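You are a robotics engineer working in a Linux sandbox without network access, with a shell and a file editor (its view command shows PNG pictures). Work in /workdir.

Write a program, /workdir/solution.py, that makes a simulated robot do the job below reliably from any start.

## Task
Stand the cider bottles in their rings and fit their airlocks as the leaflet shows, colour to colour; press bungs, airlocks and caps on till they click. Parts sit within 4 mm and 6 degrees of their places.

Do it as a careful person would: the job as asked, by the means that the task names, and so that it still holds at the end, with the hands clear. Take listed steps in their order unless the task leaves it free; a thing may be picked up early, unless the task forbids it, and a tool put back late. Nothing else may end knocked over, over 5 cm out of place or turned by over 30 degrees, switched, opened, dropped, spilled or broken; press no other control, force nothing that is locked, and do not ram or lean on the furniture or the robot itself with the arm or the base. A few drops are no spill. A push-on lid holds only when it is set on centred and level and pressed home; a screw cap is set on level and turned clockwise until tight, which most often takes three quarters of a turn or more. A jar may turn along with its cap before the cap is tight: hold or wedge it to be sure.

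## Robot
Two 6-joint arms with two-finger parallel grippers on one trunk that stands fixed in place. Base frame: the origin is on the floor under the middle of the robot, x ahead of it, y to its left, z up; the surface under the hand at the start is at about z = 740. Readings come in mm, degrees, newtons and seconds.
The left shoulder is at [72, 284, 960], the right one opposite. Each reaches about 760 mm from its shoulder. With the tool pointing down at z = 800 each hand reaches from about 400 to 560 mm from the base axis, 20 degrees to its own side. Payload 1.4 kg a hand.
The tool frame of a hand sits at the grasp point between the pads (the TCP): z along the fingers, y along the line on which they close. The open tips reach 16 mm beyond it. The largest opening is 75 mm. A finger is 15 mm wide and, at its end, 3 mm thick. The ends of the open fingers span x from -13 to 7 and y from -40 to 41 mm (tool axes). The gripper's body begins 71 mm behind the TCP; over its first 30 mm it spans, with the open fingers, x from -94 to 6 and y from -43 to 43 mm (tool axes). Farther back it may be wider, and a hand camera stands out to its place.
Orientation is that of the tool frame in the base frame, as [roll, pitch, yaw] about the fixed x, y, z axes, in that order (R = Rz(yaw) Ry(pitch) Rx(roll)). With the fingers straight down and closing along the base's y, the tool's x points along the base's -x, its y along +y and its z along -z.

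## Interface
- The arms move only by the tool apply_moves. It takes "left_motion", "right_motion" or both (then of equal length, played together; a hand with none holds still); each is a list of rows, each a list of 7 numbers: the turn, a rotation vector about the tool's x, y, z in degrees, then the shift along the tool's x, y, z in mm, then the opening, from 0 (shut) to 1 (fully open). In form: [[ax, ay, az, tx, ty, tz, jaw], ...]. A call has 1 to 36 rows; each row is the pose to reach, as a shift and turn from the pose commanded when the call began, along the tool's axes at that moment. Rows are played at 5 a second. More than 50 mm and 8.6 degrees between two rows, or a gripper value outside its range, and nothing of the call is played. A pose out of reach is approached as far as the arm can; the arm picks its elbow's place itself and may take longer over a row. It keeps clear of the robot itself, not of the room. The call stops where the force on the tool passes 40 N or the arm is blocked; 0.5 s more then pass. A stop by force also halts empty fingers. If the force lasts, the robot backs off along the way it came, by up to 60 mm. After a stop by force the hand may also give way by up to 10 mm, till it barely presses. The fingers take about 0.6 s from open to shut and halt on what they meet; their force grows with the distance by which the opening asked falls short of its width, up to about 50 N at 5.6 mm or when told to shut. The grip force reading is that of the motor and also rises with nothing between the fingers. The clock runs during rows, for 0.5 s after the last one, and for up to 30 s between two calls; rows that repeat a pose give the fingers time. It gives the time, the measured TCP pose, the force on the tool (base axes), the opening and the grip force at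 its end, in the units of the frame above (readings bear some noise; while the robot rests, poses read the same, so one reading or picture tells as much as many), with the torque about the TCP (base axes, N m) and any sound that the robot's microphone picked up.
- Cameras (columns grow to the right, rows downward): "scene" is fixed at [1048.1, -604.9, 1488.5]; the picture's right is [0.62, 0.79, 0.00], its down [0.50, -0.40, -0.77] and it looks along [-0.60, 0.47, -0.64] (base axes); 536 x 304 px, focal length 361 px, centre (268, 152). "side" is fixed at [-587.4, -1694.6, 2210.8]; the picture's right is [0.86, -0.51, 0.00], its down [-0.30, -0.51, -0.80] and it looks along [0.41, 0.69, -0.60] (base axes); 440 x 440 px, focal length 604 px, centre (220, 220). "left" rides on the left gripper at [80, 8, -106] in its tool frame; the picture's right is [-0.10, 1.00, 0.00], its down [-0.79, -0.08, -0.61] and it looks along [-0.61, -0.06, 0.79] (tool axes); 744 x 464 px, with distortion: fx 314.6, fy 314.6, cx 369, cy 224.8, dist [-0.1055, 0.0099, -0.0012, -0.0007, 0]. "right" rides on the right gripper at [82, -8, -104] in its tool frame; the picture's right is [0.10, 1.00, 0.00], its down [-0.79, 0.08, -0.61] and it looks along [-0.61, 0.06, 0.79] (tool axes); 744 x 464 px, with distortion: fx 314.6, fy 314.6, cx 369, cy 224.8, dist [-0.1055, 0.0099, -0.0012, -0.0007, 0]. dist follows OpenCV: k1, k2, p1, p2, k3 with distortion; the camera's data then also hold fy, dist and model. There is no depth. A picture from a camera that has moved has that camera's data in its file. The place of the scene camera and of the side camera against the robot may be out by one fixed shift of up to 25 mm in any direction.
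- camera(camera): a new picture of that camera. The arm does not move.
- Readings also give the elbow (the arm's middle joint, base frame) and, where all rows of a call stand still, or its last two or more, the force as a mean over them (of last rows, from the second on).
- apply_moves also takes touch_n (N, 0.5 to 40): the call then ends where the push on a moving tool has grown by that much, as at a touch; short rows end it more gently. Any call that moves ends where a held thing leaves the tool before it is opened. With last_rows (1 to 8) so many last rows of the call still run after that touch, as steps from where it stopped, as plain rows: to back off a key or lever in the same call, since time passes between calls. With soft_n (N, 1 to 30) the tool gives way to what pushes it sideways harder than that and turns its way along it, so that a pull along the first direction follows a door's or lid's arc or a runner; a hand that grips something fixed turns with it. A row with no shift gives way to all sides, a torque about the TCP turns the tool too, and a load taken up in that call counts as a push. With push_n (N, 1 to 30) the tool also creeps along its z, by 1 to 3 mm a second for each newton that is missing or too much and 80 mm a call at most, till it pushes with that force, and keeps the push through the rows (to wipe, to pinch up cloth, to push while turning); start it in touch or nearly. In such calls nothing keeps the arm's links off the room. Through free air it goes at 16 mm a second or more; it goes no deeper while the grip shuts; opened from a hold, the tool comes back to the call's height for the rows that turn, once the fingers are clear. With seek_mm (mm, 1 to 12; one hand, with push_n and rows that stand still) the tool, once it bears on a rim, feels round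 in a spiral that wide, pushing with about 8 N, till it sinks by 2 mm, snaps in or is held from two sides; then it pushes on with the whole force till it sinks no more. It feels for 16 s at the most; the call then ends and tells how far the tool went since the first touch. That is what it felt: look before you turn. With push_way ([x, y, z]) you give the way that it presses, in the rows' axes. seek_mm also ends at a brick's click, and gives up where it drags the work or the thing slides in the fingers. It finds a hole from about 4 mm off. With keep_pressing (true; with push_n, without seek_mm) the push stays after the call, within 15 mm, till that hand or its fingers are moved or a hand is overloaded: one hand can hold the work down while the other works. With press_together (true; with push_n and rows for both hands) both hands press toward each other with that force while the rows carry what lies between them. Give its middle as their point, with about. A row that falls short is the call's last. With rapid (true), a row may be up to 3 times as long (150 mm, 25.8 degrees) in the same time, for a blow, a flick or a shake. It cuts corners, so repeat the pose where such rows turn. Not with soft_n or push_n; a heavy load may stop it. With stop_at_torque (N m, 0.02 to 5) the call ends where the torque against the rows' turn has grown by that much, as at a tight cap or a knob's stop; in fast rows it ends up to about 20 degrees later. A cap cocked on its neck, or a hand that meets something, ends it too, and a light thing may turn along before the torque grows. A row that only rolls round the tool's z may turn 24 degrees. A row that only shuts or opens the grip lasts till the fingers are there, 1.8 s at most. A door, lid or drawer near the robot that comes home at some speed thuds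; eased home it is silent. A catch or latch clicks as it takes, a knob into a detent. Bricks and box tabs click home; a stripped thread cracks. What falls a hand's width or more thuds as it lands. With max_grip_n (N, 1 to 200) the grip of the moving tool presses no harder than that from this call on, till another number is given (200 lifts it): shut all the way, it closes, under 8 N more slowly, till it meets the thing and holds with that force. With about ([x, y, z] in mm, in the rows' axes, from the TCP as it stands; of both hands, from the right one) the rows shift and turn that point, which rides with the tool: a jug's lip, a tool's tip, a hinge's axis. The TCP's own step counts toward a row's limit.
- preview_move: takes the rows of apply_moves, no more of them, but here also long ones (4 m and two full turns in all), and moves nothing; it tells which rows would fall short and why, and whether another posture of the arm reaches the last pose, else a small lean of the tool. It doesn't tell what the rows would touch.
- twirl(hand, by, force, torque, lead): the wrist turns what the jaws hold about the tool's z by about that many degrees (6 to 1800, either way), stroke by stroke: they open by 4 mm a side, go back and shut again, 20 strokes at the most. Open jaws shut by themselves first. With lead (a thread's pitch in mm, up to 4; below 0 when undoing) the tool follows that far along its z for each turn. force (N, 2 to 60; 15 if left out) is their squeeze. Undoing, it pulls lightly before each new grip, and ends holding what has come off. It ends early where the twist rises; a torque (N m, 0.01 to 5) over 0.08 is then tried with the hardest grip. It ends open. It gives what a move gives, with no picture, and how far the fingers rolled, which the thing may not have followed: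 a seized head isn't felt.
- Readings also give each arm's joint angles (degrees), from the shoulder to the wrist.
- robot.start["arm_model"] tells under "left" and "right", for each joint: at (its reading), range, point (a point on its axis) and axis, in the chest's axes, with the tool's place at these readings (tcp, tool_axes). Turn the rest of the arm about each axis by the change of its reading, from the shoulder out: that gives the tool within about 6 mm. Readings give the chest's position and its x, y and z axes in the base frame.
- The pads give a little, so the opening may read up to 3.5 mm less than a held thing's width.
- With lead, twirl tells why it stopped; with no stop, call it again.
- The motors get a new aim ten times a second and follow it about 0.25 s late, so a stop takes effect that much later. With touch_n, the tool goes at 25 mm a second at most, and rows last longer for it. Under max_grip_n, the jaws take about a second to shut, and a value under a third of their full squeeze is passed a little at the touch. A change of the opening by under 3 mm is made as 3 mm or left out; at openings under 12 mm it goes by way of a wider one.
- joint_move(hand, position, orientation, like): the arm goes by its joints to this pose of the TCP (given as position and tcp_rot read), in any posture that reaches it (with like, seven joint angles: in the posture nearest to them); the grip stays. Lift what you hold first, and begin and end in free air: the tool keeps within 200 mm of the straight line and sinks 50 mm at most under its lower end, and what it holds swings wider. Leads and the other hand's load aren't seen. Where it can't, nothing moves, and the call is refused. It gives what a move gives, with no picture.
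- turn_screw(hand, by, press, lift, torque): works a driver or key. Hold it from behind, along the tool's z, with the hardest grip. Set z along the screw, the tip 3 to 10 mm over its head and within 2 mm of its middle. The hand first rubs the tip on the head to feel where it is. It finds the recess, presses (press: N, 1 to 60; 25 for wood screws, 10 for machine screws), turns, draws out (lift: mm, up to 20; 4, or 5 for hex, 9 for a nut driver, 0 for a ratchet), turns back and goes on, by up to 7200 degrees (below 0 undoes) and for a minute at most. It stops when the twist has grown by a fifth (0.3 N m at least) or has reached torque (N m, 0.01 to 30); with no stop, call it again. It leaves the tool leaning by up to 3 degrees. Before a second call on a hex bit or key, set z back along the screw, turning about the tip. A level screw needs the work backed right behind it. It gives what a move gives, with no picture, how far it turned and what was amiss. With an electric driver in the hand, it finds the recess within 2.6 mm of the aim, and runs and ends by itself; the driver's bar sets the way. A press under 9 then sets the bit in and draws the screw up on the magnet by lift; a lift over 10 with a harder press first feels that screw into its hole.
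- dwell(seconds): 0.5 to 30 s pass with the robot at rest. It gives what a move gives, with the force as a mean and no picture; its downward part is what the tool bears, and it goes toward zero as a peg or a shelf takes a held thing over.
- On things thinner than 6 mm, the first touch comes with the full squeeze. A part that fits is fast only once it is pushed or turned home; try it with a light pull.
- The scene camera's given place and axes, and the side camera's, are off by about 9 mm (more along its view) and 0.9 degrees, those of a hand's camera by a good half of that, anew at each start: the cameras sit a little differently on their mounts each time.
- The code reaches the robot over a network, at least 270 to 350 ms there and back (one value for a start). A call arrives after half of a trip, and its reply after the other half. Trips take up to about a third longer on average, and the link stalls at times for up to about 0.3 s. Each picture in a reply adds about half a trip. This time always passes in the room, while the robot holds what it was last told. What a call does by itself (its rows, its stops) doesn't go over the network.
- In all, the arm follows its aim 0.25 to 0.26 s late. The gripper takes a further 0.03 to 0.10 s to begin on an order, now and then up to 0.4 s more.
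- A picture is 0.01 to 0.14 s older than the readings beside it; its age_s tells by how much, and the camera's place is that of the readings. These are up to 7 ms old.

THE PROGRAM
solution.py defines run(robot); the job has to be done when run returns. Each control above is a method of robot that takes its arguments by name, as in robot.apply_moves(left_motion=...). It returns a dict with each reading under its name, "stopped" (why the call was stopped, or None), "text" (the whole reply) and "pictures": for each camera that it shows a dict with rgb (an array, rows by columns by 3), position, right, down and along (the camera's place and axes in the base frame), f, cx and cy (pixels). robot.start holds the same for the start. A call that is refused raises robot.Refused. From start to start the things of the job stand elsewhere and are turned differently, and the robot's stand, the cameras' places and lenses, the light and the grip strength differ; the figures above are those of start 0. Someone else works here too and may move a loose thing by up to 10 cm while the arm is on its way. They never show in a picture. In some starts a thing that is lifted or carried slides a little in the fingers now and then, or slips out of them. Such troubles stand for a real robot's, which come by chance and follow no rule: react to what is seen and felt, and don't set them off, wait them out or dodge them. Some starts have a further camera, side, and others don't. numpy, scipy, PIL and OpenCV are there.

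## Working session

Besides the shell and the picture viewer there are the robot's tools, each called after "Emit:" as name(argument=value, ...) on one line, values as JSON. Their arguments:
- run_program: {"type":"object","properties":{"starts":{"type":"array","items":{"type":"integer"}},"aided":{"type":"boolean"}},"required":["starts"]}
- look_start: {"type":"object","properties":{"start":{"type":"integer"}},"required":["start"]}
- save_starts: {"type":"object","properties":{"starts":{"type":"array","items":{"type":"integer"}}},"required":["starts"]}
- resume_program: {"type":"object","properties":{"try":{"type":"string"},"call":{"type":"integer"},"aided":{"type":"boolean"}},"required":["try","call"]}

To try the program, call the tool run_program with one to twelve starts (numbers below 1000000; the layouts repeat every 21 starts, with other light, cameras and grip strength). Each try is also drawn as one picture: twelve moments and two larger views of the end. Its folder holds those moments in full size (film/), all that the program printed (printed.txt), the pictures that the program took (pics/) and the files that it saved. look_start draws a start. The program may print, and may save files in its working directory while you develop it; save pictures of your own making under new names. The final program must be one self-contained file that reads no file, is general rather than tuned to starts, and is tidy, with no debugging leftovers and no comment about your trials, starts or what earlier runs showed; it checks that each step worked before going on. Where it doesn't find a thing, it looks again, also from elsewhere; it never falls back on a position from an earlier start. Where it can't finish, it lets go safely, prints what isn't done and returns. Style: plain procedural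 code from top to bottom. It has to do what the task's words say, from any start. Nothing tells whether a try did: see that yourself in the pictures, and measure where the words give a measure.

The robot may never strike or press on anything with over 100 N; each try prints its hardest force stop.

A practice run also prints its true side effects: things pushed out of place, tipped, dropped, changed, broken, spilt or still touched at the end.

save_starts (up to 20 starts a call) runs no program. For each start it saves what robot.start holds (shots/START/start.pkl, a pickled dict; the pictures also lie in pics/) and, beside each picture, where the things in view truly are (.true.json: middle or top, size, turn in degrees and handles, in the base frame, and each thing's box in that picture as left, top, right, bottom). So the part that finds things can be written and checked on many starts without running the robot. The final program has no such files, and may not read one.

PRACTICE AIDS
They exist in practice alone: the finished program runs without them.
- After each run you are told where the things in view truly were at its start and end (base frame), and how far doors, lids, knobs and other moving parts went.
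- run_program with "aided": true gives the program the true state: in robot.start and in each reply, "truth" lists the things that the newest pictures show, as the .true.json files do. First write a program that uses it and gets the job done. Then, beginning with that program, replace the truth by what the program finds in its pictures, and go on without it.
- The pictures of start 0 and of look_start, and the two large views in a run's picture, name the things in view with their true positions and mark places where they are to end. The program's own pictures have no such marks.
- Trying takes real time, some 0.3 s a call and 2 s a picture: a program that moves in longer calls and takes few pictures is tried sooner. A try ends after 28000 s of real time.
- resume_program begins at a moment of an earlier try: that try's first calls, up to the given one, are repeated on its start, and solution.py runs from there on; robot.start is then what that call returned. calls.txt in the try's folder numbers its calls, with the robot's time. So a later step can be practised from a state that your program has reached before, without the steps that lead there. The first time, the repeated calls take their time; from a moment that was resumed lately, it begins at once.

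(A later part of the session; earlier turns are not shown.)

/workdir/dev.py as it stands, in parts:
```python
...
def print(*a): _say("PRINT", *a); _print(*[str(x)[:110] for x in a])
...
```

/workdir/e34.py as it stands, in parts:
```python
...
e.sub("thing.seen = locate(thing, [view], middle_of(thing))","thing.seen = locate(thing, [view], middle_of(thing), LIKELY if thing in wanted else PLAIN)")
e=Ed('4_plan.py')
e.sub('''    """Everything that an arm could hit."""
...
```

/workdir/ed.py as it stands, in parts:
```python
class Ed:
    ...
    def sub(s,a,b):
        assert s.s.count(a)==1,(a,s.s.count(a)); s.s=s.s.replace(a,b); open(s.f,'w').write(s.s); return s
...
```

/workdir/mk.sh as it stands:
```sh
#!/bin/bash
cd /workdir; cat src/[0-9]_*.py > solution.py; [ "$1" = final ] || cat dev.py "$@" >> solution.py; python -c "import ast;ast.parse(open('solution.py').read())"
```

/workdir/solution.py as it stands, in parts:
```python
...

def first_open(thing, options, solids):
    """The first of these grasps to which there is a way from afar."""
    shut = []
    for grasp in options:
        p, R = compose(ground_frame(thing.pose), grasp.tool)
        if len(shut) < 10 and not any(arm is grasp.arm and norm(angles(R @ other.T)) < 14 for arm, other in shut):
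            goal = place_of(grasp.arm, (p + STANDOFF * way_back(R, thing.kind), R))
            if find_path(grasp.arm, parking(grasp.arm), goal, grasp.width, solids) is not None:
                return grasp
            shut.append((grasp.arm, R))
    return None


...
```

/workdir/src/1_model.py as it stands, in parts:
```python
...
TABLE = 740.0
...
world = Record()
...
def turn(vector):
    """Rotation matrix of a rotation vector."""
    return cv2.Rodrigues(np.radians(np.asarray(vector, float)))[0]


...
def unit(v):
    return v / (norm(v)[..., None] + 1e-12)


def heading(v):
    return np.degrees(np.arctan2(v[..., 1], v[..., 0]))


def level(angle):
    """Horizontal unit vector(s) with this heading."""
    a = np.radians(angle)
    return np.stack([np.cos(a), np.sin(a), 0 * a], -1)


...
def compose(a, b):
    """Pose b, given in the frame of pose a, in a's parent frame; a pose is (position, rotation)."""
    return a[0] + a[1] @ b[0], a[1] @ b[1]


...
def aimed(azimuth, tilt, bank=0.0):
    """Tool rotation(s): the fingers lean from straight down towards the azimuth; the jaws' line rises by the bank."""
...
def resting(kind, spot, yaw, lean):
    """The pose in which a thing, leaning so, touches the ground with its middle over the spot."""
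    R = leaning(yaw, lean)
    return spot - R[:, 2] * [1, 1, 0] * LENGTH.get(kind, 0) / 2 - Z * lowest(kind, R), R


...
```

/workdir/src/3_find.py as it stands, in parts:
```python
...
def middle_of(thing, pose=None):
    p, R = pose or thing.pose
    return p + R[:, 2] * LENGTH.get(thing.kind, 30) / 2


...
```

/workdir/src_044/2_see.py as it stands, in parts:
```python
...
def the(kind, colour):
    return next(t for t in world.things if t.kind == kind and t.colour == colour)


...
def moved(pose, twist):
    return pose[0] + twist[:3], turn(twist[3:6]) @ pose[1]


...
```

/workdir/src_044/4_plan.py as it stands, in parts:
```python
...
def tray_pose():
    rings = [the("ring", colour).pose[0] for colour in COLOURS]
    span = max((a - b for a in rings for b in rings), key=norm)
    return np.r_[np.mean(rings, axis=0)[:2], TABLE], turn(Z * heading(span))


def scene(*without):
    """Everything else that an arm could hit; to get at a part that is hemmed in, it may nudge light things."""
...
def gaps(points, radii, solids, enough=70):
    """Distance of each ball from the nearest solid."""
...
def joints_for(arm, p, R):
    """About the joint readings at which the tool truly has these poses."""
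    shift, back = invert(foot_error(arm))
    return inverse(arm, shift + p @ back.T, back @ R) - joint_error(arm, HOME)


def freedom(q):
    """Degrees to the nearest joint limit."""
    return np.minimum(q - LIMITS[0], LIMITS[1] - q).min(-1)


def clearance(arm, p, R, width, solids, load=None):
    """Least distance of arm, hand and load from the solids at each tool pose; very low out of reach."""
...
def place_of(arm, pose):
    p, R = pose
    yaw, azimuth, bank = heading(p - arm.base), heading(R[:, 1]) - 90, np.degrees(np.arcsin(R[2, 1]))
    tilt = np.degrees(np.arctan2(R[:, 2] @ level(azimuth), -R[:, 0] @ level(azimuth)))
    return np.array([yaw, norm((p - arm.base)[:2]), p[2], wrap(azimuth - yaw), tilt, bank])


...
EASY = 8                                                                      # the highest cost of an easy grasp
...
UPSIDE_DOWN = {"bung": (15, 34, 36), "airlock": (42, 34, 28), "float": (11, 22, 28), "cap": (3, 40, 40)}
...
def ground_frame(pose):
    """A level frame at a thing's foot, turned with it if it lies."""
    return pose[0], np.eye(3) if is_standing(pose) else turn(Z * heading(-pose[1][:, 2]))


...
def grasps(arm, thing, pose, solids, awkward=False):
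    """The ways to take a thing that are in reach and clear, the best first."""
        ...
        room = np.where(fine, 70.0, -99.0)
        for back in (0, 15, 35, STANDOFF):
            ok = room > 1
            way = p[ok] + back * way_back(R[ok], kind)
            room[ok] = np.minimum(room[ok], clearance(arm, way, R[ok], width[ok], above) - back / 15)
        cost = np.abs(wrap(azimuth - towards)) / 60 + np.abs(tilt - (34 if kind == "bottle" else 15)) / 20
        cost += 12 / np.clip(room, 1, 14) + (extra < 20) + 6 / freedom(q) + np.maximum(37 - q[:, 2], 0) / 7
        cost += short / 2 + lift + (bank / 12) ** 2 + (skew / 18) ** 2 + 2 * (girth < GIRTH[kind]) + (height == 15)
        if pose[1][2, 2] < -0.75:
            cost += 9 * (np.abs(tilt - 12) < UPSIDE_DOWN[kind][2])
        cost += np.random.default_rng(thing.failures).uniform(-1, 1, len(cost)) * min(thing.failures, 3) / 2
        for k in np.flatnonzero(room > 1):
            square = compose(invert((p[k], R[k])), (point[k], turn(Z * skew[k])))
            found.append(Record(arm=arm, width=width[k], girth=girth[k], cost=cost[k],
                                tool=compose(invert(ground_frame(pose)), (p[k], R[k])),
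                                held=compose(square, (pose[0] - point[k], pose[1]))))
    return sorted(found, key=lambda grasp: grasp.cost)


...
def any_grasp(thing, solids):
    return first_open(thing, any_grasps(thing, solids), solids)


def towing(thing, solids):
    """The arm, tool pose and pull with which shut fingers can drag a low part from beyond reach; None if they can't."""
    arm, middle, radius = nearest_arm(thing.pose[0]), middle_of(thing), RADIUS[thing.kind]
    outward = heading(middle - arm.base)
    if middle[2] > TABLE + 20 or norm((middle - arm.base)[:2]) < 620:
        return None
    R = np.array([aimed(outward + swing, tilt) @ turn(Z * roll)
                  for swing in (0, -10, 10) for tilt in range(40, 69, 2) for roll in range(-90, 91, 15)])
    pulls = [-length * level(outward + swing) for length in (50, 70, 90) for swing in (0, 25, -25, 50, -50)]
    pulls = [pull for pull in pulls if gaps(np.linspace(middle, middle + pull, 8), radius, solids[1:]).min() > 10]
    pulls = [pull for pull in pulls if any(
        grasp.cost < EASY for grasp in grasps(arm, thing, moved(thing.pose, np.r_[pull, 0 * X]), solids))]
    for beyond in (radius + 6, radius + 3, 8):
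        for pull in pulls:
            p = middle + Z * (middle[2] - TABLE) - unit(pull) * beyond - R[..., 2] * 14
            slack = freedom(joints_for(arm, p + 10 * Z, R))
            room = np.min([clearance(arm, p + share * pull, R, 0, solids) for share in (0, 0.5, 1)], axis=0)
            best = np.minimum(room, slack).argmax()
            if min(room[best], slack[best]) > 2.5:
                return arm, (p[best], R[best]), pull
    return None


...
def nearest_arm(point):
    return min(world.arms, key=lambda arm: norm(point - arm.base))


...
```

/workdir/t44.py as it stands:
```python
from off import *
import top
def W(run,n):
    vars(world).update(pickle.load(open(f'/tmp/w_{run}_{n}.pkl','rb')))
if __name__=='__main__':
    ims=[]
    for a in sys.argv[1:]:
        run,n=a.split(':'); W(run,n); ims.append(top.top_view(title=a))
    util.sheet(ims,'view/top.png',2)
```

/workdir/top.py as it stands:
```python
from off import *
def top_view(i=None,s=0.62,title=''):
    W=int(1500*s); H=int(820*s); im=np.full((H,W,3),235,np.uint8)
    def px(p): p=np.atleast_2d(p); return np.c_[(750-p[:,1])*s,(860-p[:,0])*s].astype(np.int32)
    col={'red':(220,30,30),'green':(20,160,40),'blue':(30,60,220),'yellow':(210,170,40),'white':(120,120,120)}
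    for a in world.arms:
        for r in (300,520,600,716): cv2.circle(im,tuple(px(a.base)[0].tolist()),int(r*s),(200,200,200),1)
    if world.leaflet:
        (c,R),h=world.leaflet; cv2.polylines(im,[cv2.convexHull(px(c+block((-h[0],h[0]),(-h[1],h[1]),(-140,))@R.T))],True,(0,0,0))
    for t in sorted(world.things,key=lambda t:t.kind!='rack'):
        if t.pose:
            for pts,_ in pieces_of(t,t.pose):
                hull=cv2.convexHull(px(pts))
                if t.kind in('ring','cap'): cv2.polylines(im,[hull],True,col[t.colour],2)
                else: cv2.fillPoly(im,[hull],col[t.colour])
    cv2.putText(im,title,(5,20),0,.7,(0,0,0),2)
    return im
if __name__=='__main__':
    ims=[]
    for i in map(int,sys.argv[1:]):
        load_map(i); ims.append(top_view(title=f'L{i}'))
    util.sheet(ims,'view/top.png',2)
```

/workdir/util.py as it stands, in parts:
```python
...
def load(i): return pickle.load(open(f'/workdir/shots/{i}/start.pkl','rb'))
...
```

View /workdir/view/top.png

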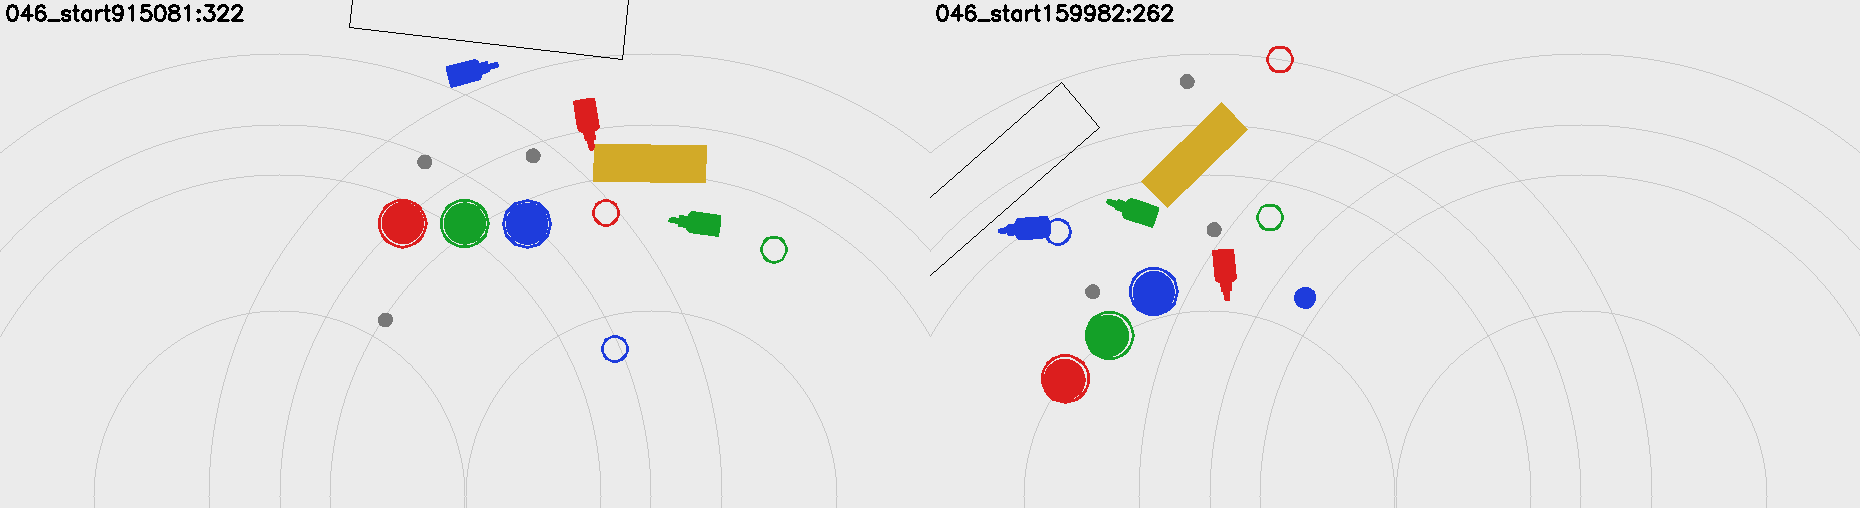

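```bash
cd /workdir && export OMP_NUM_THREADS=1 && cat > t62.py <<'E'
from t44 import *
for n in (310,322,459):
    W('046_start915081',n); t=the('airlock','blue')
    if t.pose is None: t.pose=resting('airlock',np.array([745,-13,740.]),-77,90)
    t.nudge=0; t.failures=0
    solids=scene(t); middle=middle_of(t)
    for arm in world.arms:
        outward=heading(middle-arm.base)
        R = np.array([aimed(outward + swing, tilt) @ turn(Z * roll) for swing in (0, -10, 10) for tilt in range(40, 69, 2) for roll in range(-90, 91, 15)])
        for L_ in (50,70,90):
            out=[]
            for sw in (0,25,-25,50,-50):
                pull=-L_*level(outward+sw); g=gaps(np.linspace(middle, middle + pull, 8), 17, solids[1:]).min()
                pose=moved(t.pose,np.r_[pull,0*X]); e=[x.cost for x in grasps(arm,t,pose,solids)][:1]; a=[x.cost for x in grasps(arm,t,pose,solids,True)][:1]
                bs=[]
                for beyond in (23,20,8):
                    p = middle + Z * (middle[2] - TABLE) - unit(pull) * beyond - R[..., 2] * 14
                    slack = freedom(joints_for(arm, p + 10 * Z, R)); room = np.min([clearance(arm, p + share * pull, R, 0, solids) for share in (0, 0.5, 1)], axis=0)
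                    bs.append(int(np.minimum(room,slack).max()))
                out.append(f"{sw}:g{g:.0f} e{np.round(e)} a{np.round(a)} {bs}")
            print(n,arm.name[0],L_,' | '.join(out))
E
python t62.py | cut -c1-220
```

```text
310 l 50 0:g33 e[] a[6.] [-99, -99, -37] | 25:g33 e[] a[12.] [-99, -99, -42] | -25:g33 e[] a[9.] [-99, -99, -36] | 50:g33 e[] a[] [-99, -46, -44] | -50:g33 e[] a[10.] [-99, -45, -32]
310 l 70 0:g33 e[] a[6.] [-99, -99, -37] | 25:g33 e[] a[8.] [-99, -99, -48] | -25:g33 e[] a[5.] [-99, -99, -36] | 50:g33 e[] a[19.] [-99, -45, -44] | -50:g33 e[] a[9.] [-99, -45, -32]
310 l 90 0:g33 e[] a[5.] [-99, -99, -38] | 25:g33 e[] a[5.] [-99, -99, -48] | -25:g33 e[] a[5.] [-99, -99, -36] | 50:g33 e[] a[10.] [-99, -45, -43] | -50:g33 e[] a[7.] [-99, -44, -32]
310 r 50 0:g33 e[] a[15.] [-13, -9, 3] | 25:g33 e[] a[] [-14, -7, 6] | -25:g33 e[] a[17.] [-20, -16, -3] | 50:g33 e[] a[] [-7, -3, 5] | -50:g33 e[] a[] [-12, -14, -11]
310 r 70 0:g33 e[] a[12.] [-15, -13, 0] | 25:g33 e[] a[12.] [-14, -7, 2] | -25:g33 e[] a[13.] [-29, -25, -15] | 50:g33 e[] a[23.] [-7, -3, 5] | -50:g33 e[] a[20.] [-28, -26, -22]
310 r 90 0:g33 e[] a[8.] [-19, -17, -8] | 25:g33 e[] a[11.] [-14, -8, 1] | -25:g33 e[] a[9.] [-38, -36, -28] | 50:g33 e[] a[14.] [-7, -3, 5] | -50:g33 e[] a[14.] [-29, -31, -24]
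322 l 50 0:g31 e[] a[7.] [-99, -99, -46] | 25:g31 e[] a[18.] [-99, -99, -47] | -25:g31 e[] a[10.] [-99, -99, -46] | 50:g31 e[] a[] [-99, -45, -44] | -50:g31 e[] a[11.] [-99, -45, -38]
322 l 70 0:g31 e[] a[7.] [-99, -99, -46] | 25:g31 e[] a[9.] [-99, -99, -47] | -25:g31 e[] a[6.] [-99, -99, -47] | 50:g31 e[] a[22.] [-99, -45, -44] | -50:g31 e[] a[10.] [-99, -45, -38]
322 l 90 0:g31 e[] a[6.] [-99, -99, -47] | 25:g31 e[] a[6.] [-99, -99, -48] | -25:g31 e[] a[6.] [-99, -99, -47] | 50:g31 e[] a[12.] [-99, -47, -43] | -50:g31 e[] a[8.] [-99, -45, -38]
322 r 50 0:g31 e[] a[17.] [-13, -13, 3] | 25:g31 e[] a[] [-15, -7, 5] | -25:g31 e[] a[19.] [-20, -16, -3] | 50:g31 e[] a[] [-7, -5, 5] | -50:g31 e[] a[] [-11, -13, -10]
322 r 70 0:g31 e[] a[13.] [-15, -16, -5] | 25:g31 e[] a[14.] [-15, -7, 2] | -25:g31 e[] a[13.] [-28, -25, -14] | 50:g31 e[] a[22.] [-7, -5, 5] | -50:g31 e[] a[19.] [-27, -29, -22]
322 r 90 0:g31 e[] a[9.] [-19, -19, -8] | 25:g31 e[] a[12.] [-15, -7, 0] | -25:g31 e[] a[10.] [-37, -37, -28] | 50:g31 e[] a[17.] [-7, -5, 5] | -50:g31 e[] a[14.] [-29, -30, -24]
459 l 50 0:g33 e[] a[9.] [-99, -99, -38] | 25:g33 e[] a[] [-99, -99, -42] | -25:g33 e[] a[11.] [-99, -99, -36] | 50:g33 e[] a[] [-46, -47, -44] | -50:g33 e[] a[10.] [-46, -45, -32]
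459 l 70 0:g33 e[] a[8.] [-99, -99, -38] | 25:g33 e[] a[] [-99, -99, -48] | -25:g33 e[] a[5.] [-99, -99, -36] | 50:g33 e[] a[] [-46, -45, -44] | -50:g33 e[] a[9.] [-46, -45, -32]
459 l 90 0:g33 e[] a[10.] [-99, -99, -39] | 25:g33 e[] a[] [-99, -99, -48] | -25:g33 e[] a[5.] [-99, -99, -36] | 50:g33 e[] a[] [-46, -45, -44] | -50:g33 e[] a[7.] [-46, -44, -32]
459 r 50 0:g33 e[] a[14.] [-13, -13, 3] | 25:g33 e[] a[13.] [-16, -8, 5] | -25:g33 e[] a[13.] [-20, -16, -3] | 50:g33 e[] a[] [-7, -5, 5] | -50:g33 e[] a[] [-12, -14, -11]
459 r 70 0:g33 e[] a[8.] [-16, -17, -4] | 25:g33 e[] a[11.] [-16, -8, 2] | -25:g33 e[] a[11.] [-29, -25, -15] | 50:g33 e[] a[15.] [-7, -5, 5] | -50:g33 e[] a[19.] [-28, -29, -22]
459 r 90 0:g33 e[] a[8.] [-19, -19, -8] | 25:g33 e[] a[11.] [-16, -8, 2] | -25:g33 e[] a[9.] [-38, -36, -28] | 50:g33 e[] a[13.] [-7, -5, 5] | -50:g33 e[] a[14.] [-29, -31, -24]
```

```bash
cd /workdir && export OMP_NUM_THREADS=1 && python - <<'E'
from ed import Ed
e=Ed('4_plan.py')
e.sub('''    pulls = [pull for pull in pulls if any(
        grasp.cost < EASY for grasp in grasps(arm, thing, moved(thing.pose, np.r_[pull, 0 * X]), solids))]
''','''    pulls = [pull for pull in pulls if any(grasp.cost < EASY + 3 * thing.failures for grasp in grasps(
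        arm, thing, moved(thing.pose, np.r_[pull, 0 * X]), solids, thing.failures > 1))]
''')
e.sub('''        if pose[1][2, 2] < -0.75:
            cost += 9 * (np.abs(tilt - 12) < UPSIDE_DOWN[kind][2])
''','''        if pose[1][2, 2] < -0.75:  # the arm by the tray has the most room to tip it over
            cost += 9 * (np.abs(tilt - 12) < UPSIDE_DOWN[kind][2]) + 3 * (arm is not nearest_arm(tray_pose()[0]))
''')
E
awk 'length>120' src/*.py; cat > t63.py <<'E'
from t44 import *
for n in (244,262):
    W('046_start159982',n); t=the('bung','blue'); print(t.failures,t.holder)
    g=any_grasp(t,scene(t)); print(n,g.arm.name,round(g.cost,1),place_of(g.arm,compose(ground_frame(t.pose),g.tool)))
for n in (322,459):
  for f in (0,1,2,3,4):
    W('046_start915081',n); t=the('airlock','blue'); t.failures=f; t.nudge=0; t0=time.time()
    w=towing(t,scene(t)); print(n,f,w and (w[0].name,w[1][0],w[2]),round(time.time()-t0,1))
E
python t63.py
```

```text
1 None
244 left 3.4 [-28.33 452.21 757.43  -0.    52.     0.  ]
2 None
262 left 3.1 [-25.93 347.94 757.69   0.    48.     0.  ]
322 0 None 0.2
322 1 None 0.1
322 2 ('right', array([740.67, -14.65, 778.64]), array([-47.15, -51.74,  -0.  ])) 5.6
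322 3 ('right', array([742.67, -17.48, 778.64]), array([-46.14, -19.26,  -0.  ])) 5.2
322 4 ('right', array([742.67, -17.48, 778.64]), array([-46.14, -19.26,  -0.  ])) 4.6Traceback (most recent call last):
  File "/workdir/t63.py", line 8, in <module>
    w=towing(t,scene(t)); print(n,f,w and (w[0].name,w[1][0],w[2]),round(time.time()-t0,1))
  File "/workdir/src/4_plan.py", line 373, in towing
    arm, middle, radius = nearest_arm(thing.pose[0]), middle_of(thing), RADIUS[thing.kind]
                                      ~~~~~~~~~~^^^
TypeError: 'NoneType' object is not subscriptable
```

```bash
cd /workdir && cat src/2_see.py
```

```text
# ---------------------------------------------------------------- the filter

def new_world(robot):
    """Set up both arms and all things of the job, none of them found yet."""
    world.robot, world.clicks, world.leaflet, world.table = robot, 0, None, None
    world.arms = [Record(name=name, base=np.array([60, side * 300, 960.0]), side=side, slot=k * ERRORS,
                         errors=ERROR_MEAN.copy(), last_q=None, trim=np.zeros(6), jaw=1.0, load=None, burden=0.0,
                         parked=False)
                  for k, (name, side) in enumerate((("left", 1), ("right", -1)))]
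    names = [(kind, colour) for kind in ("ring", "bottle", "bung", "cap", "airlock") for colour in COLOURS]
    names += [("rack", "yellow")] + [("float", "white")] * 3
    world.things = [Record(kind=kind, colour=colour, slot=2 * ERRORS + 6 * k, pose=None, holder=None, squash=0.0,
                           stack=[kind], seat=None, fitted=False, failures=0, laid_ready=False, seen=None,
                           last_seen=None, lost=False, ends_known=True, safe_at=0 * X, nudge=0.0)
                    for k, (kind, colour) in enumerate(names)]
    world.cov = np.zeros((2 * ERRORS + 6 * len(names),) * 2)
    take_readings(robot.start)
    for arm in world.arms:
        root = np.eye(ERRORS)
        root[FOOT, OFFSET][:3] = -jacobian(arm, HOME, forward(arm, HOME)[0])[:3]
        own = slice(arm.slot, arm.slot + ERRORS)
        world.cov[own, own] = root * ERROR_SIGMA ** 2 @ root.T
        arm.command = read_joints(arm)
        arm.mount = compose(invert(arm.reading), given_pose(robot.start["pictures"][arm.name]))


def the(kind, colour):
    return next(t for t in world.things if t.kind == kind and t.colour == colour)


def slots(thing):
    return slice(thing.slot, thing.slot + 6)


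def assume(thing, pose, sigma, holder=None):
    """Forget what was known of a thing's pose and start from this one."""
    thing.pose, thing.holder = pose, holder
    world.cov[slots(thing), :] = world.cov[:, slots(thing)] = 0
    loosen(thing, sigma)


def loosen(thing, sigma):
    """Allow that a thing has shifted and turned: about the TCP if held, about its middle if it lies."""
    root = np.eye(6)
    if thing.holder or not is_standing(thing.pose):
        root[:3, 3:] = np.radians(np.cross(np.eye(3), thing.pose[0] - (0 if thing.holder else middle_of(thing))).T)
    world.cov[slots(thing), slots(thing)] += root * np.square(sigma, dtype=float) @ root.T


def let_play(arm, q):
    """Joint play is forgotten as the joints travel."""
    if arm.last_q is not None:
        keep = np.exp(-np.abs(q - arm.last_q).max() / 25 - 0.1)
        play = np.arange(ERRORS)[PLAY] + arm.slot
        arm.errors[PLAY] *= keep
        world.cov[play, :] *= keep
        world.cov[:, play] *= keep
        world.cov[play, play] += (1 - keep ** 2) * ERROR_SIGMA[PLAY] ** 2
    arm.last_q = q


def sensitivity(view, thing, pose):
    """How the thing's pose against the camera, and the edge bias, depend on the filter's state."""
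    A = np.zeros((11, len(world.cov)))
    own = A[:, view.arm.slot:view.arm.slot + ERRORS]
    R = view.tool[1]
    own[:3, MOUNT] = np.hstack([-R, -np.radians(np.cross(R.T, pose[0] - view.camera[0]).T)])
    own[3:6, MOUNT] = np.hstack([0 * R, -R])
    own[6, BIAS] = 1
    if thing.holder:
        A[:6, slots(thing)] = np.kron(np.eye(2), R)
    else:
        own[:6, OFFSET] = own[:6, PLAY] = -jacobian(view.arm, view.q, pose[0])
        own[:6, SAG] = own[:6, OFFSET] * weight_torques(view.arm, view.q)
        own[:6, FOOT] = -np.eye(6)
        own[:3, FOOT][:, 3:] = -np.radians(np.cross(np.eye(3), pose[0] - view.arm.base).T)
        A[:6, slots(thing)] = np.eye(6)
    return A


def correct(step):
    for arm in world.arms:
        arm.errors += step[arm.slot:arm.slot + ERRORS]
    for thing in world.things:
        if thing.pose:
            thing.pose = moved(thing.pose, step[slots(thing)])


def moved(pose, twist):
    return pose[0] + twist[:3], turn(twist[3:6]) @ pose[1]


def absorb(view, match):
    """Take a match into the filter."""
    gain = world.cov @ match.A.T
    correct(gain @ match.pull)
    world.cov -= gain @ match.weight @ gain.T
    world.cov = (world.cov + world.cov.T) / 2
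    place_camera(view)


# ---------------------------------------------------------------- pictures

FAR = 60000  # the distance noted at pixels that show no known thing


def take_readings(reply):
    for arm in world.arms:
        roll, pitch, yaw = reply[arm.name + "_tcp_rot"]
        arm.reading = np.array(reply[arm.name + "_position"], float), turn(Z * yaw) @ turn(Y * pitch) @ turn(X * roll)
        arm.width = reply[arm.name + "_gripper_width"]


def read_joints(arm):
    return inverse(arm, *arm.reading)


def given_pose(picture):
    u, _, vt = np.linalg.svd(np.array([picture["right"], picture["down"], picture["along"]], float).T)
    return np.array(picture["position"], float), u @ vt


def packed(field):
    """A field of values from -1 to 1 as bytes."""
    return np.clip(128.5 + 128 * field, 0, 255).astype(np.uint8)


def unpacked(values):
    return values.astype(np.float32) / 128 - 1


def make_view(arm, picture):
    """A picture with its camera and its colour fields; the camera's given place renews the arm's reading."""
    arm.reading = compose(given_pose(picture), invert(arm.mount))
    rgb = cv2.GaussianBlur(picture["rgb"].astype(np.float32), (0, 0), 0.6)
    view = Record(arm=arm, lens=dict(picture, rgb=None), rgb=np.rint(rgb).astype(np.uint8), q=read_joints(arm),
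                  width=arm.width)
    r, g, b = cv2.split(cv2.GaussianBlur(rgb, (0, 0), 0.6))
    scale = np.maximum(np.maximum(r, g), b) + 20
    tints = {"red": r - g - 1.2 * np.maximum(g - b, 0), "green": g - np.maximum(r, b),
             "blue": b - np.maximum(r, 0.5 * (r + g)), "yellow": g - b - np.maximum(r - g, 0)}
    view.tints = {colour: packed(tint / scale - np.median((tint / scale)[:200:4, ::4]))
                  for colour, tint in tints.items()}
    view.tints["dark"] = packed(1 - np.log(scale) / 3)
    place_camera(view)
    return view


def place_camera(view):
    view.tool = true_pose(view.arm, view.q)
    view.camera = compose(view.tool, moved(view.arm.mount, view.arm.errors[MOUNT]))


def project(view, points):
    local = (points - view.camera[0]) @ view.camera[1]
    depth = np.maximum(local[..., 2], 1)
    x, y = local[..., 0] / depth, local[..., 1] / depth
    k1, k2, p1, p2, k3 = view.lens["dist"]
    r2 = np.minimum(x * x + y * y, 4)
    gain = 1 + r2 * (k1 + r2 * (k2 + r2 * k3))
    u = x * gain + 2 * p1 * x * y + p2 * (r2 + 2 * x * x)
    v = y * gain + 2 * p2 * x * y + p1 * (r2 + 2 * y * y)
    return np.stack([view.lens["f"] * u + view.lens["cx"], view.lens["fy"] * v + view.lens["cy"]], -1)


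def cast(view, pixels, height):
    """The points at this height that these pixels show."""
    lens = view.lens
    K = np.array([[lens["f"], 0, lens["cx"]], [0, lens["fy"], lens["cy"]], [0, 0, 1]])
    flat = cv2.undistortPoints(np.reshape(pixels, (-1, 1, 2)).astype(float), K, np.array(lens["dist"], float))[:, 0]
    rays = np.c_[flat, np.ones(len(flat))] @ view.camera[1].T
    return view.camera[0] + rays * ((height - view.camera[0][2]) / np.minimum(rays[:, 2:], -1e-3))


def sample(image, pixels):
    grid = pixels.reshape(len(pixels), -1, 2).astype(np.float32)
    values = cv2.remap(image, grid, None, cv2.INTER_LINEAR, borderMode=cv2.BORDER_REPLICATE)
    return values.reshape(pixels.shape[:-1] + image.shape[2:]).astype(np.float32)


def lookup(mask, pixels):
    u, v = np.rint(pixels).astype(int).T
    return mask[np.clip(v, 0, mask.shape[0] - 1), np.clip(u, 0, mask.shape[1] - 1)]


def in_front(view, points):
    return ((points - view.camera[0]) @ view.camera[1][:, 2]).min() > 10


def rim(view, points):
    """Points every few pixels round a convex piece's silhouette, and the way the silhouette runs."""
    local = (points - view.camera[0]) @ view.camera[1]
    flat = (local[:, :2] / np.maximum(local[:, 2:], 10) * view.lens["f"]).astype(np.float32)
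    corners = cv2.convexHull(flat, returnPoints=False).ravel()
    corners = np.r_[corners, corners[0]]
    lengths = norm(np.diff(flat[corners], axis=0)) + 1e-6
    marks = np.r_[0, np.cumsum(lengths)]
    at = np.linspace(0, marks[-1], int(np.clip(marks[-1] / 3, 12, 90)), endpoint=False) + 1e-7
    k = np.searchsorted(marks, at) - 1
    runs = np.diff(points[corners], axis=0)[k]
    return points[corners][k] + runs * ((at - marks[k]) / lengths[k])[:, None], unit(runs)


def paint(mask, view, points, value):
    cv2.fillPoly(mask, [np.clip(project(view, points) * 8, -3e4, 3e4).astype(np.int32)], value, shift=3)


def pose_in(view, thing):
    return compose(view.tool, thing.pose) if thing.holder else thing.pose


def pieces_of(thing, pose):
    """The convex pieces of a thing and of what is fitted to it; a held one is squashed between the jaws."""
    parts = [(kind, SEAT[kind] if k else 0) for k, kind in enumerate(thing.stack) if k == 0 or kind != "float"]
    R = pose[1] @ (np.eye(3) - thing.squash * np.outer(*thing.pose[1][[1, 1]])) if thing.holder else pose[1]
    return [(pose[0] + (points + Z * height) @ R.T, coloured)
            for kind, height in parts for points, coloured in PIECES[kind]]


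def paint_thing(mask, view, thing):
    for points, _ in pieces_of(thing, pose_in(view, thing)):
        paint(mask, view, rim(view, points)[0], 1)


def mark_hidden(view):
    """Note what the palm hides, what the whole hand hides, and the foremost thing and colour at each pixel."""
    mask = np.ones(view.rgb.shape[:2], np.uint8)
    mask[1:-1, 1:-1] = 0
    grow = np.ones((9, 9), np.uint8)
    paint(mask, view, rim(view, view.tool[0] + PALM @ view.tool[1].T)[0], 1)
    view.behind_palm = cv2.dilate(mask, grow)
    for side in (1, -1):
        paint(mask, view, rim(view, view.tool[0] + finger(FINGER_BODY, view.width, side) @ view.tool[1].T)[0], 1)
    if view.arm.load:
        paint_thing(mask, view, view.arm.load)
    view.behind_hand = cv2.dilate(mask, grow)
    view.nearest, view.owner, view.hue = np.full(mask.shape, FAR, np.uint16), np.zeros_like(mask), np.zeros_like(mask)
    pieces = [(FAR if thing.kind == "ring" else norm(points.mean(0) - view.camera[0]), points, coloured, thing)
              for thing in world.things if thing.pose and not thing.holder
              for points, coloured in pieces_of(thing, thing.pose)]
    for distance, points, coloured, thing in sorted(pieces, key=lambda piece: -piece[0]):
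        if in_front(view, points):
            points = rim(view, points)[0]
            paint(view.nearest, view, points, distance)
            paint(view.owner, view, points, thing.slot)
            paint(view.hue, view, points, coloured * HUES.index(thing.colour))
    for thing in world.things:
        if thing.pose and thing.kind in ("ring", "rack") and view.camera[0][2] < TABLE + 250:
            mark_top(view, thing)


def mark_top(view, thing):
    """Note how far off the top of a low, wide thing is at each pixel: it hides what lies beyond."""
    points = pieces_of(thing, thing.pose)[-1][0]
    top = points[points[:, 2] > points[:, 2].max() - 5]
    top = np.linspace(top, np.roll(top, 1, 0), 12).reshape(-1, 3) if thing.kind == "rack" else top
    top = top[(top - view.camera[0]) @ view.camera[1][:, 2] > 10]
    if len(top) > 3:
        region = np.zeros_like(view.owner)
        paint(region, view, rim(view, top)[0], 1)
        rows, columns = np.nonzero(cv2.dilate(region, np.ones((5, 5)))[::2, ::2])
        if len(rows):
            depth = np.full(region[::2, ::2].shape, FAR, np.float32)
            depth[rows, columns] = norm(cast(view, 2 * np.c_[columns, rows], top[:, 2].mean()) - view.camera[0])
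            depth = cv2.resize(depth, region.shape[::-1], interpolation=cv2.INTER_NEAREST) + 4
            front = depth < view.nearest
            view.nearest[front], view.owner[front] = depth[front], thing.slot


def normals_at(view, points, runs):
    pixels = project(view, points)
    tangents = unit(project(view, points + 0.05 * runs) - pixels)
    return pixels, np.c_[tangents[:, 1], -tangents[:, 0]]


def outline(view, thing, pose, glare=False):
    """The visible border of a thing's colour: points, pixels, outward normals, share in view, and a mask."""
    if thing.kind == "fingers":
        at = np.r_[np.linspace(0.2, 0.9, 8), 1.4, 1.6, 2.5, 2.5, np.linspace(3.15, 3.85, 8), np.linspace(4.2, 4.8, 6)]
        k = at.astype(int)
        runs = np.diff(FINGER_EDGE, axis=0)[k]
        edge = FINGER_EDGE[k] + runs * (at - k)[:, None]
        points = pose[0] + np.vstack([finger(edge, view.width, side) for side in (1, -1)]) @ pose[1].T
        runs = np.vstack([runs, runs * [-1, 1, -1]]) @ pose[1].T
        return Record(points=points, share=1.0, **dict(zip(("pixels", "normals"), normals_at(view, points, runs))))
    pieces = sorted(pieces_of(thing, pose), key=lambda piece: -norm(piece[0].mean(0) - view.camera[0]))
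    if glare:
        pieces.append((pieces_of(thing, pose)[-1][0][-36:], False))
    ids, rims = np.zeros(view.rgb.shape[:2], np.uint8), []
    for k, (points, coloured) in enumerate(pieces, 1):
        points, runs = rim(view, points)
        paint(ids, view, points, k)
        rims.append((points, runs, np.full(len(points), k)))
    points, runs, own = map(np.concatenate, zip(*rims))
    pixels, normals = normals_at(view, points, runs)
    coloured = np.array([False] + [piece[1] for piece in pieces])
    inside, outside = lookup(ids, pixels - 1.5 * normals), lookup(ids, pixels + 2 * normals)
    border = (inside == own) & (outside < own) & (coloured[own] != coloured[outside])
    shown = border & (lookup(view.behind_palm if thing.holder else view.behind_hand, pixels) == 0)
    covered = lookup(view.nearest, pixels) < norm(points - view.camera[0]) + 3
    shown &= ~covered | (lookup(view.owner, pixels) == thing.slot)
    normals[~coloured[own]] *= -1
    beside = pixels + 2.5 * normals
    shown &= (lookup(view.hue, beside) != HUES.index(thing.colour)) | (lookup(view.owner, beside) == thing.slot)
    return Record(points=points[shown], pixels=pixels[shown], normals=normals[shown],
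                  share=shown.sum() / max(border.sum(), len(own) * 0.25), ids=ids, coloured=coloured)


def contrast(view, colour, inner, outer):
    """0 to 1: how much these pairs of pixels look like the inside and the outside of a thing."""
    if colour == "white":
        a, b = sample(view.rgb, inner), sample(view.rgb, outer)
        pale = np.clip((a.min(-1) / (a.max(-1) + 1) - 0.5) * 10, 0, 1)
        return pale * np.clip((norm(a - b) / (norm(b) + 60) - 0.015) / 0.06, 0, 1)
    a, b = (unpacked(sample(view.tints[colour], pixels)) for pixels in (inner, outer))
    step = (a - b) / (0.15 + 0.3 * np.maximum(b, 0))
    return np.clip(step * (2 if colour == "yellow" else 1), 0, 1)


def best_shift(view, colour, line, reach):
    """The shift of an outline, within so many pixels, that lays it best on edges of this colour."""
    steps = np.linspace(-reach, reach, 2 * int(min(reach / 1.5, 20) + 1) + 1)
    shifts = np.stack(np.meshgrid(steps, steps), -1).reshape(-1, 2)
    every = len(line.pixels) // 50 + 1
    pixels, normals = line.pixels[::every] + shifts[:, None], line.normals[::every] * max(2, reach / 15)
    scores = contrast(view, colour, pixels - normals, pixels + normals).mean(1) - 0.03 * norm(shifts) / reach
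    return shifts[scores.argmax()], scores.max()


def edge_offsets(view, colour, line, span):
    """For each outline point, how far along its normal the edge lies, and whether there is one."""
    at = np.arange(-span - 2, span + 2.01, 0.5)
    pixels = line.pixels[:, None] + at[:, None] * line.normals[:, None]
    rgb = sample(view.rgb, pixels)
    gate = contrast(view, colour, pixels[:, :-8], pixels[:, 8:])
    strength = gate * norm(rgb[:, 2:-6] - rgb[:, 6:-2]) / (1 + (at[4:-4] / span) ** 2)
    k, rows = strength.argmax(1), np.arange(len(rgb))
    window = rgb[rows[:, None], k[:, None] + np.arange(9)]
    slope = np.maximum((np.diff(window, axis=1) * (window[:, -1] - window[:, 0])[:, None]).sum(-1), 0) ** 2 + 1e-6
    offsets = at[k + 4] + (slope * np.arange(-1.75, 2, 0.5)).sum(1) / slope.sum(1)
    return offsets, (gate[rows, k] > 0.45) & (np.abs(offsets) < span)


def fit(view, thing, reach=None):
    """Match a thing to a picture; seen at a glancing angle, the top of a bung or cap may be white with glare."""
    match, pose = fit_outline(view, thing, reach), pose_in(view, thing)
    if thing.kind in ("bung", "cap") and not (match and match.score > 0.9):
        if 0 < pose[1][:, 2] @ unit(view.camera[0] - compose(pose, (Z * LENGTH[thing.kind], np.eye(3)))[0]) < 0.55:
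            matches = filter(None, (match, fit_outline(view, thing, reach, glare=True)))
            return max(matches, key=lambda m: m.score, default=None)
    return match


def fit_outline(view, thing, reach, glare=False):
    """Fit a thing's outline to the picture, starting from and held by what the filter knows.

    The unknowns are its shift and turn, the edge bias, this outline's own shift and bias, and its squash.
    """
    start = pose_in(view, thing)
    line = outline(view, thing, start, glare)
    if len(line.points) < 10 or line.share < 0.25:
        return None
    A = sensitivity(view, thing, start)
    scale = view.lens["f"] / norm(line.points.mean(0) - view.camera[0])
    give = 0.3 * thing.squash if thing.holder else 0
    own = np.array([0.25, 0.25, 0.2 + 0.12 * scale]) + scale * {"ring": 1.0, "rack": 0.5}.get(thing.kind, 0)
    prior = A @ world.cov @ A.T + np.diag(np.r_[np.zeros(7), own, give] ** 2)
    bias, jaws = view.arm.errors[BIAS], view.tool[1][:, 1]
    twist, pose = np.zeros(11), start
    for span in (None, 4, 2.5, 2):
        slope = np.stack([((project(view, line.points + 0.05 * axis) - line.pixels) * line.normals).sum(1) / 0.05
                          for axis in (X, Y, Z)], 1)
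        ones, spokes = np.ones(len(slope)), line.points - pose[0]
        squeeze = (spokes @ jaws) * (slope @ jaws)
        J = np.c_[slope, np.radians(np.cross(spokes, slope)), ones, line.normals, ones, squeeze]
        if span is None:
            reach = reach or np.clip(3.5 * np.sqrt(np.percentile(((J @ prior) * J).sum(1), 80)), 3, 70)
            shift, quality = best_shift(view, thing.colour, line, reach)
            if quality < 0.3:
                return None
            misses, weights = line.normals @ shift, ones / 4
        else:
            offsets, found = edge_offsets(view, thing.colour, line, span + (span == 4) * min(reach / 8, 3))
            misses = offsets - bias - J[:, 6:] @ twist[6:]
            weights = found / 0.25 * min(1, 60 / len(ones))
        target, trust = misses + J @ twist, weights
        for _ in range(4):
            info = J.T @ (J * trust[:, None])
            ease = np.linalg.inv(np.eye(11) + info @ prior)
            pull = ease @ (J.T @ (trust * target))
            misses = target - J @ prior @ pull
            trust = weights / (1 + (misses / ((span or 4) * 0.3)) ** 2)
        twist = prior @ pull
        pose = moved(start, twist)
        if span != 2:
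            line = outline(view, thing, pose, glare)
            if len(line.points) < 10:
                return None
    good = found & (np.abs(misses) < 0.7 + 0.2 * scale)
    return Record(score=good.mean(), count=good.sum(), surprise=np.sqrt(max(pull @ twist, 0)), pose=pose, line=line,
                  A=A, pull=pull, weight=ease @ info)


def in_plain_view(view, thing, pose):
    """A mask of the pixels at which neither the hand nor a nearer thing would hide this thing."""
    free = (view.behind_palm if thing.holder else view.behind_hand) == 0
    return free & ((view.nearest > norm(pose[0] - view.camera[0])) | (view.owner == thing.slot))


def looks_right(view, thing, match):
    """Whether a fitted outline is filled as this kind of thing would be."""
    if thing.colour != "white":
        floor, least, most = {"ring": (0.25, 0.15, 0.92), "bottle": (0.08, 0.55, 1)}.get(thing.kind, (0.08, 0.7, 1))
        region = match.line.coloured[match.line.ids] & in_plain_view(view, thing, match.pose)
        inside = unpacked(view.tints[thing.colour][region])
        if not len(inside) or not least <= (inside > floor).mean() <= most:
            return False
    if thing.kind == "cap" and thing.seat and match.score < 0.8 and shows_float(view, thing.seat):
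        return False
    return thing.holder is not None or ends_agree(view, thing, match.pose) >= 0


def shines_white(view, thing, match):
    """Whether a fitted outline is pale all over and, where the light falls on it, whiter than the table."""
    inside = view.rgb[(match.line.ids > 0) & in_plain_view(view, thing, match.pose)].astype(float)
    if not len(inside) or np.percentile(inside.min(1) / (inside.max(1) + 1), 25) < 0.68:
        return False
    lit = inside[inside[:, 2] >= np.percentile(inside[:, 2], 88)].mean(0)
    return lit.min() > 0.82 * lit.max() and lit[2] > min(1.12 * np.median(view.rgb[:200:4, ::4, 2]), 245)


def ends_agree(view, thing, pose):
    """1 if a picture shows a thing's ends as they would be in this pose, -1 if it shows them otherwise, else 0."""
    kind, (p, R) = thing.kind, pose
    if is_fallen_bottle(thing, pose):
        return cider_agrees(view, thing, pose)
    for end, sign in ((LENGTH[kind], 1), (0, -1)) if kind in ("bung", "cap", "float") else ():
        if sign * R[:, 2] @ unit(view.camera[0] - p - end * R[:, 2]) > 0.4:
            if kind == "bung":
                return shows_bore(view, thing, pose, end)
            if kind == "cap" and end and shows_bore(view, thing, pose, end) > 0:
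                return -1
            return -sign * shows_hollow(view, thing, pose, end)
    return 0


def shows_bore(view, thing, pose, end):
    """1 if a picture shows a narrow hole in this end of a thing, -1 if it shows none, 0 if the end is hidden."""
    pixels = project(view, pose[0] + (Z * end + np.vstack([0 * X, lathe((0, 11.5 if end else 8.5))])) @ pose[1].T)
    if not lookup(in_plain_view(view, thing, pose), pixels)[0]:
        return 0
    light = sample(view.rgb, pixels).sum(1)
    see_through = thing.kind == "bung" and unpacked(lookup(view.tints[thing.colour], pixels))[0] < 0.08
    return 1 if see_through or light[0] < 0.82 * np.median(light[1:]) else -1


def shows_hollow(view, thing, pose, end):
    """The same for an open end, by its shading: a closed end is lit evenly."""
    axis, deep = pose[1][:, 2], thing.kind == "float"
    centre = pose[0] + end * axis
    across = unit(np.cross(axis, view.camera[0] - centre))
    frame = np.array([np.cross(across, axis), across, axis])
    near_to_far = np.linspace(6, -9, 11) if deep else np.linspace(13, -13, 11)
    pixels = project(view, centre + block(near_to_far, (-4, -2, 0, 2, 4), (0,)) @ frame)
    if not lookup(in_plain_view(view, thing, pose), pixels).all():
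        return 0
    light, close = sample(view.rgb, pixels).sum(1).reshape(-1, 5) + 1, norm(centre - view.camera[0]) < 330
    if deep:
        shade = np.median(light[:5].min(0) / light[6:].max(0))
        return int(shade < (0.62 if is_standing(pose) else 0.85)) - int(shade > 0.92 and close)
    shade = np.median(light.min(0) / light.max(0))
    return int(shade < 0.6) - int(shade > 0.78)


def cider_agrees(view, bottle, pose):
    """The same for a lying bottle: the cider shows further beyond the label at its foot than at its shoulder."""
    p, axis = pose[0], pose[1][:, 2]
    sight = unit(p + 55 * axis - view.camera[0])
    frame = np.array([unit(np.cross(axis, sight)), -sight, axis])
    pixels = [project(view, p + block((-24, -20, 20, 24), (0,), heights) @ frame)
              for heights in ((5, 8, 11), (105, 102, 99))]
    if abs(sight @ axis) > 0.3 or not lookup(in_plain_view(view, bottle, pose), np.vstack(pixels)).all():
        return 0
    red, _, blue = sample(view.rgb, np.array(pixels)).T
    foot, shoulder = np.median((red - blue) / (red + 20), axis=0)
    return -1 if shoulder > foot + 0.1 or foot < 0.3 else int(foot > shoulder + 0.1)


def calibrate_on_fingers(arm, views):
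    """Find where the camera sits on the hand from the outline of the open fingers."""
    picture = dict(views[-1].lens, rgb=sum(view.rgb / np.float32(len(views)) for view in views))
    view = make_view(Record(**vars(arm)), picture)
    view.width = np.mean([view.width for view in views])
    fingers = Record(kind="fingers", colour="dark", pose=(0 * X, np.eye(3)), holder=arm, squash=0.0,
                     slot=len(world.cov) - 6)
    for _ in range(2):
        match = fit(view, fingers, 45)
        if match:
            absorb(view, match)
```

```bash
cd /workdir && bash mk.sh final && python - <<'E'
import ast,re
src=open('solution.py').read(); tree=ast.parse(src)
names=[n.name for n in tree.body if isinstance(n,(ast.FunctionDef,ast.ClassDef))]
for n in tree.body:
    if isinstance(n,ast.Assign):
        for t in n.targets: names+=[x.id for x in ast.walk(t) if isinstance(x,ast.Name)]
print('unused:',[n for n in names if len(re.findall(r'\b'+n+r'\b',src))<2])
print('dups:',[n for n in set(names) if names.count(n)>1])
for f in ast.walk(tree):
    if isinstance(f,ast.FunctionDef):
        st={x.id for x in ast.walk(f) if isinstance(x,ast.Name) and isinstance(x.ctx,ast.Store)}|{a.arg for a in f.args.args}
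        ld={x.id for x in ast.walk(f) if isinstance(x,ast.Name) and isinstance(x.ctx,ast.Load)}
        u=st-ld-{'_'}
        if u: print(f.name,u)
print(len(src.splitlines()),max(map(len,src.splitlines())), re.findall(r'truth|open\(|pickle|import \w+',src))
E
```

```text
unused: ['run']
dups: []
2299 120 ['import cv2', 'import numpy', 'open(', 'open(', 'open(']
```

```bash
cd /workdir && ls runs/044_start225949 runs/035_* -d | head -3; ls runs/044_start225949; python - <<'E'
import pickle,glob,numpy as np
out=[]
for d in sorted(glob.glob('runs/0[34][0-9]_*')):
    if int(d[5:8])<33: continue
    try: s,L=pickle.load(open(d+'/log.pkl','rb'))
    except Exception: continue
    last={}
    for kw,r in L[::-1][:6]:
        T=r.get('truth') or []
        for a in T:
            if a['name'].endswith(' airlock') and a['centre'][2]>930:
                for f in T:
                    v=np.array(f['centre'])-a['centre']
                    if f['name'].endswith('float') and np.hypot(*v[:2])<15 and f['centre'][2]>940: last.setdefault(a['name'],(np.hypot(*v[:2]),v[0],v[1],v[2],f['tilt'],a['tilt']))
    out+=[(d[5:],k[0],*v) for k,v in last.items()]
A=np.array([o[2:] for o in out]); print(len(A),np.histogram(A[:,0],[0,1,2,3,3.5,4,4.5,5,9])[0],A.mean(0).round(2),A.std(0).round(2),A.max(0))
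print([o for o in out if o[2]>3.5])
E
```

```text
runs/035_start420
runs/035_start421
runs/035_start422
calls.txt
film
film.png
log.pkl
pics
printed.txt
solution.py
trace.txt
242 [ 24 103  91  17   7   0   0   0] [ 1.66 -0.16  0.02 15.    0.    0.  ] [0.87 1.46 1.17 0.   0.06 0.  ] [ 3.60555128  3.          3.         15.          1.          0.        ]
[('037_start654159', 'g', np.float64(3.605551275463989), np.float64(-2.0), np.float64(-3.0), np.float64(15.0), 0, 0), ('038_start131883', 'g', np.float64(3.605551275463989), np.float64(-3.0), np.float64(-2.0), np.float64(15.0), 0, 0), ('039_start228623', 'b', np.float64(3.605551275463989), np.float64(-3.0), np.float64(2.0), np.float64(15.0), 0, 0), ('042_start566475', 'g', np.float64(3.605551275463989), np.float64(2.0), np.float64(3.0), np.float64(15.0), 0, 0), ('042_start668258', 'g', np.float64(3.605551275463989), np.float64(2.0), np.float64(-3.0), np.float64(15.0), 0, 0), ('043_start102864', 'g', np.float64(3.605551275463989), np.float64(2.0), np.float64(-3.0), np.float64(15.0), 0, 0), ('044_start848112', 'g', np.float64(3.605551275463989), np.float64(-3.0), np.float64(-2.0), np.float64(15.0), 0, 0)]
```

```bash
cd /workdir && sed -i 's/first_open/first_reachable/g' src/*.py && awk 'length>120' src/*.py; grep -n "first_reachable" src/*.py; bash mk.sh final && rm -rf src_047 && cp -r src src_047 && cp solution.py final_047.py && tail -18 solution.py; ls runs | sed 's/.*start//' | sort -u | grep -E "^(546159|903622|477050|531147|276376|238262|719289|847306|229886|202818|266638|540899|435816|367567|865016|921717|386806|770708)$"; python -c "print([s%21 for s in [546159, 903622, 477050, 531147, 276376, 238262, 719289, 847306, 229886,202818, 266638, 540899, 435816, 367567, 865016, 921717, 386806, 770708]])"
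```

```text
src/4_plan.py:344:def first_reachable(thing, options, solids):
src/4_plan.py:368:    return first_reachable(thing, any_grasps(thing, solids), solids)
src/6_job.py:383:    grasp = first_reachable(thing, direct_grasps(thing, thing.pose, seat.pose[0], solids, solids), solids)
        else:
            attempt(advance, thing)
    return False


def run(robot):
    new_world(robot)
    try:
        survey()
        all(do_step(kind) for kind in STEPS)
        for arm in world.arms:
            if arm.load:
                attempt(lambda part: put_down(part.holder), arm.load)
            park(arm)
    except (Setback, robot.Refused) as setback:
        print(f"Stopped: {setback}")
    undone = [f"{thing.colour} {thing.kind}" for thing in world.things if thing.kind in STEPS and not thing.fitted]
    print("Not fitted: " + ", ".join(undone) if undone else "All three bottles are fitted.")
[12, 13, 14, 15, 16, 17, 18, 19, 20, 0, 1, 2, 3, 4, 5, 6, 7, 8]
```

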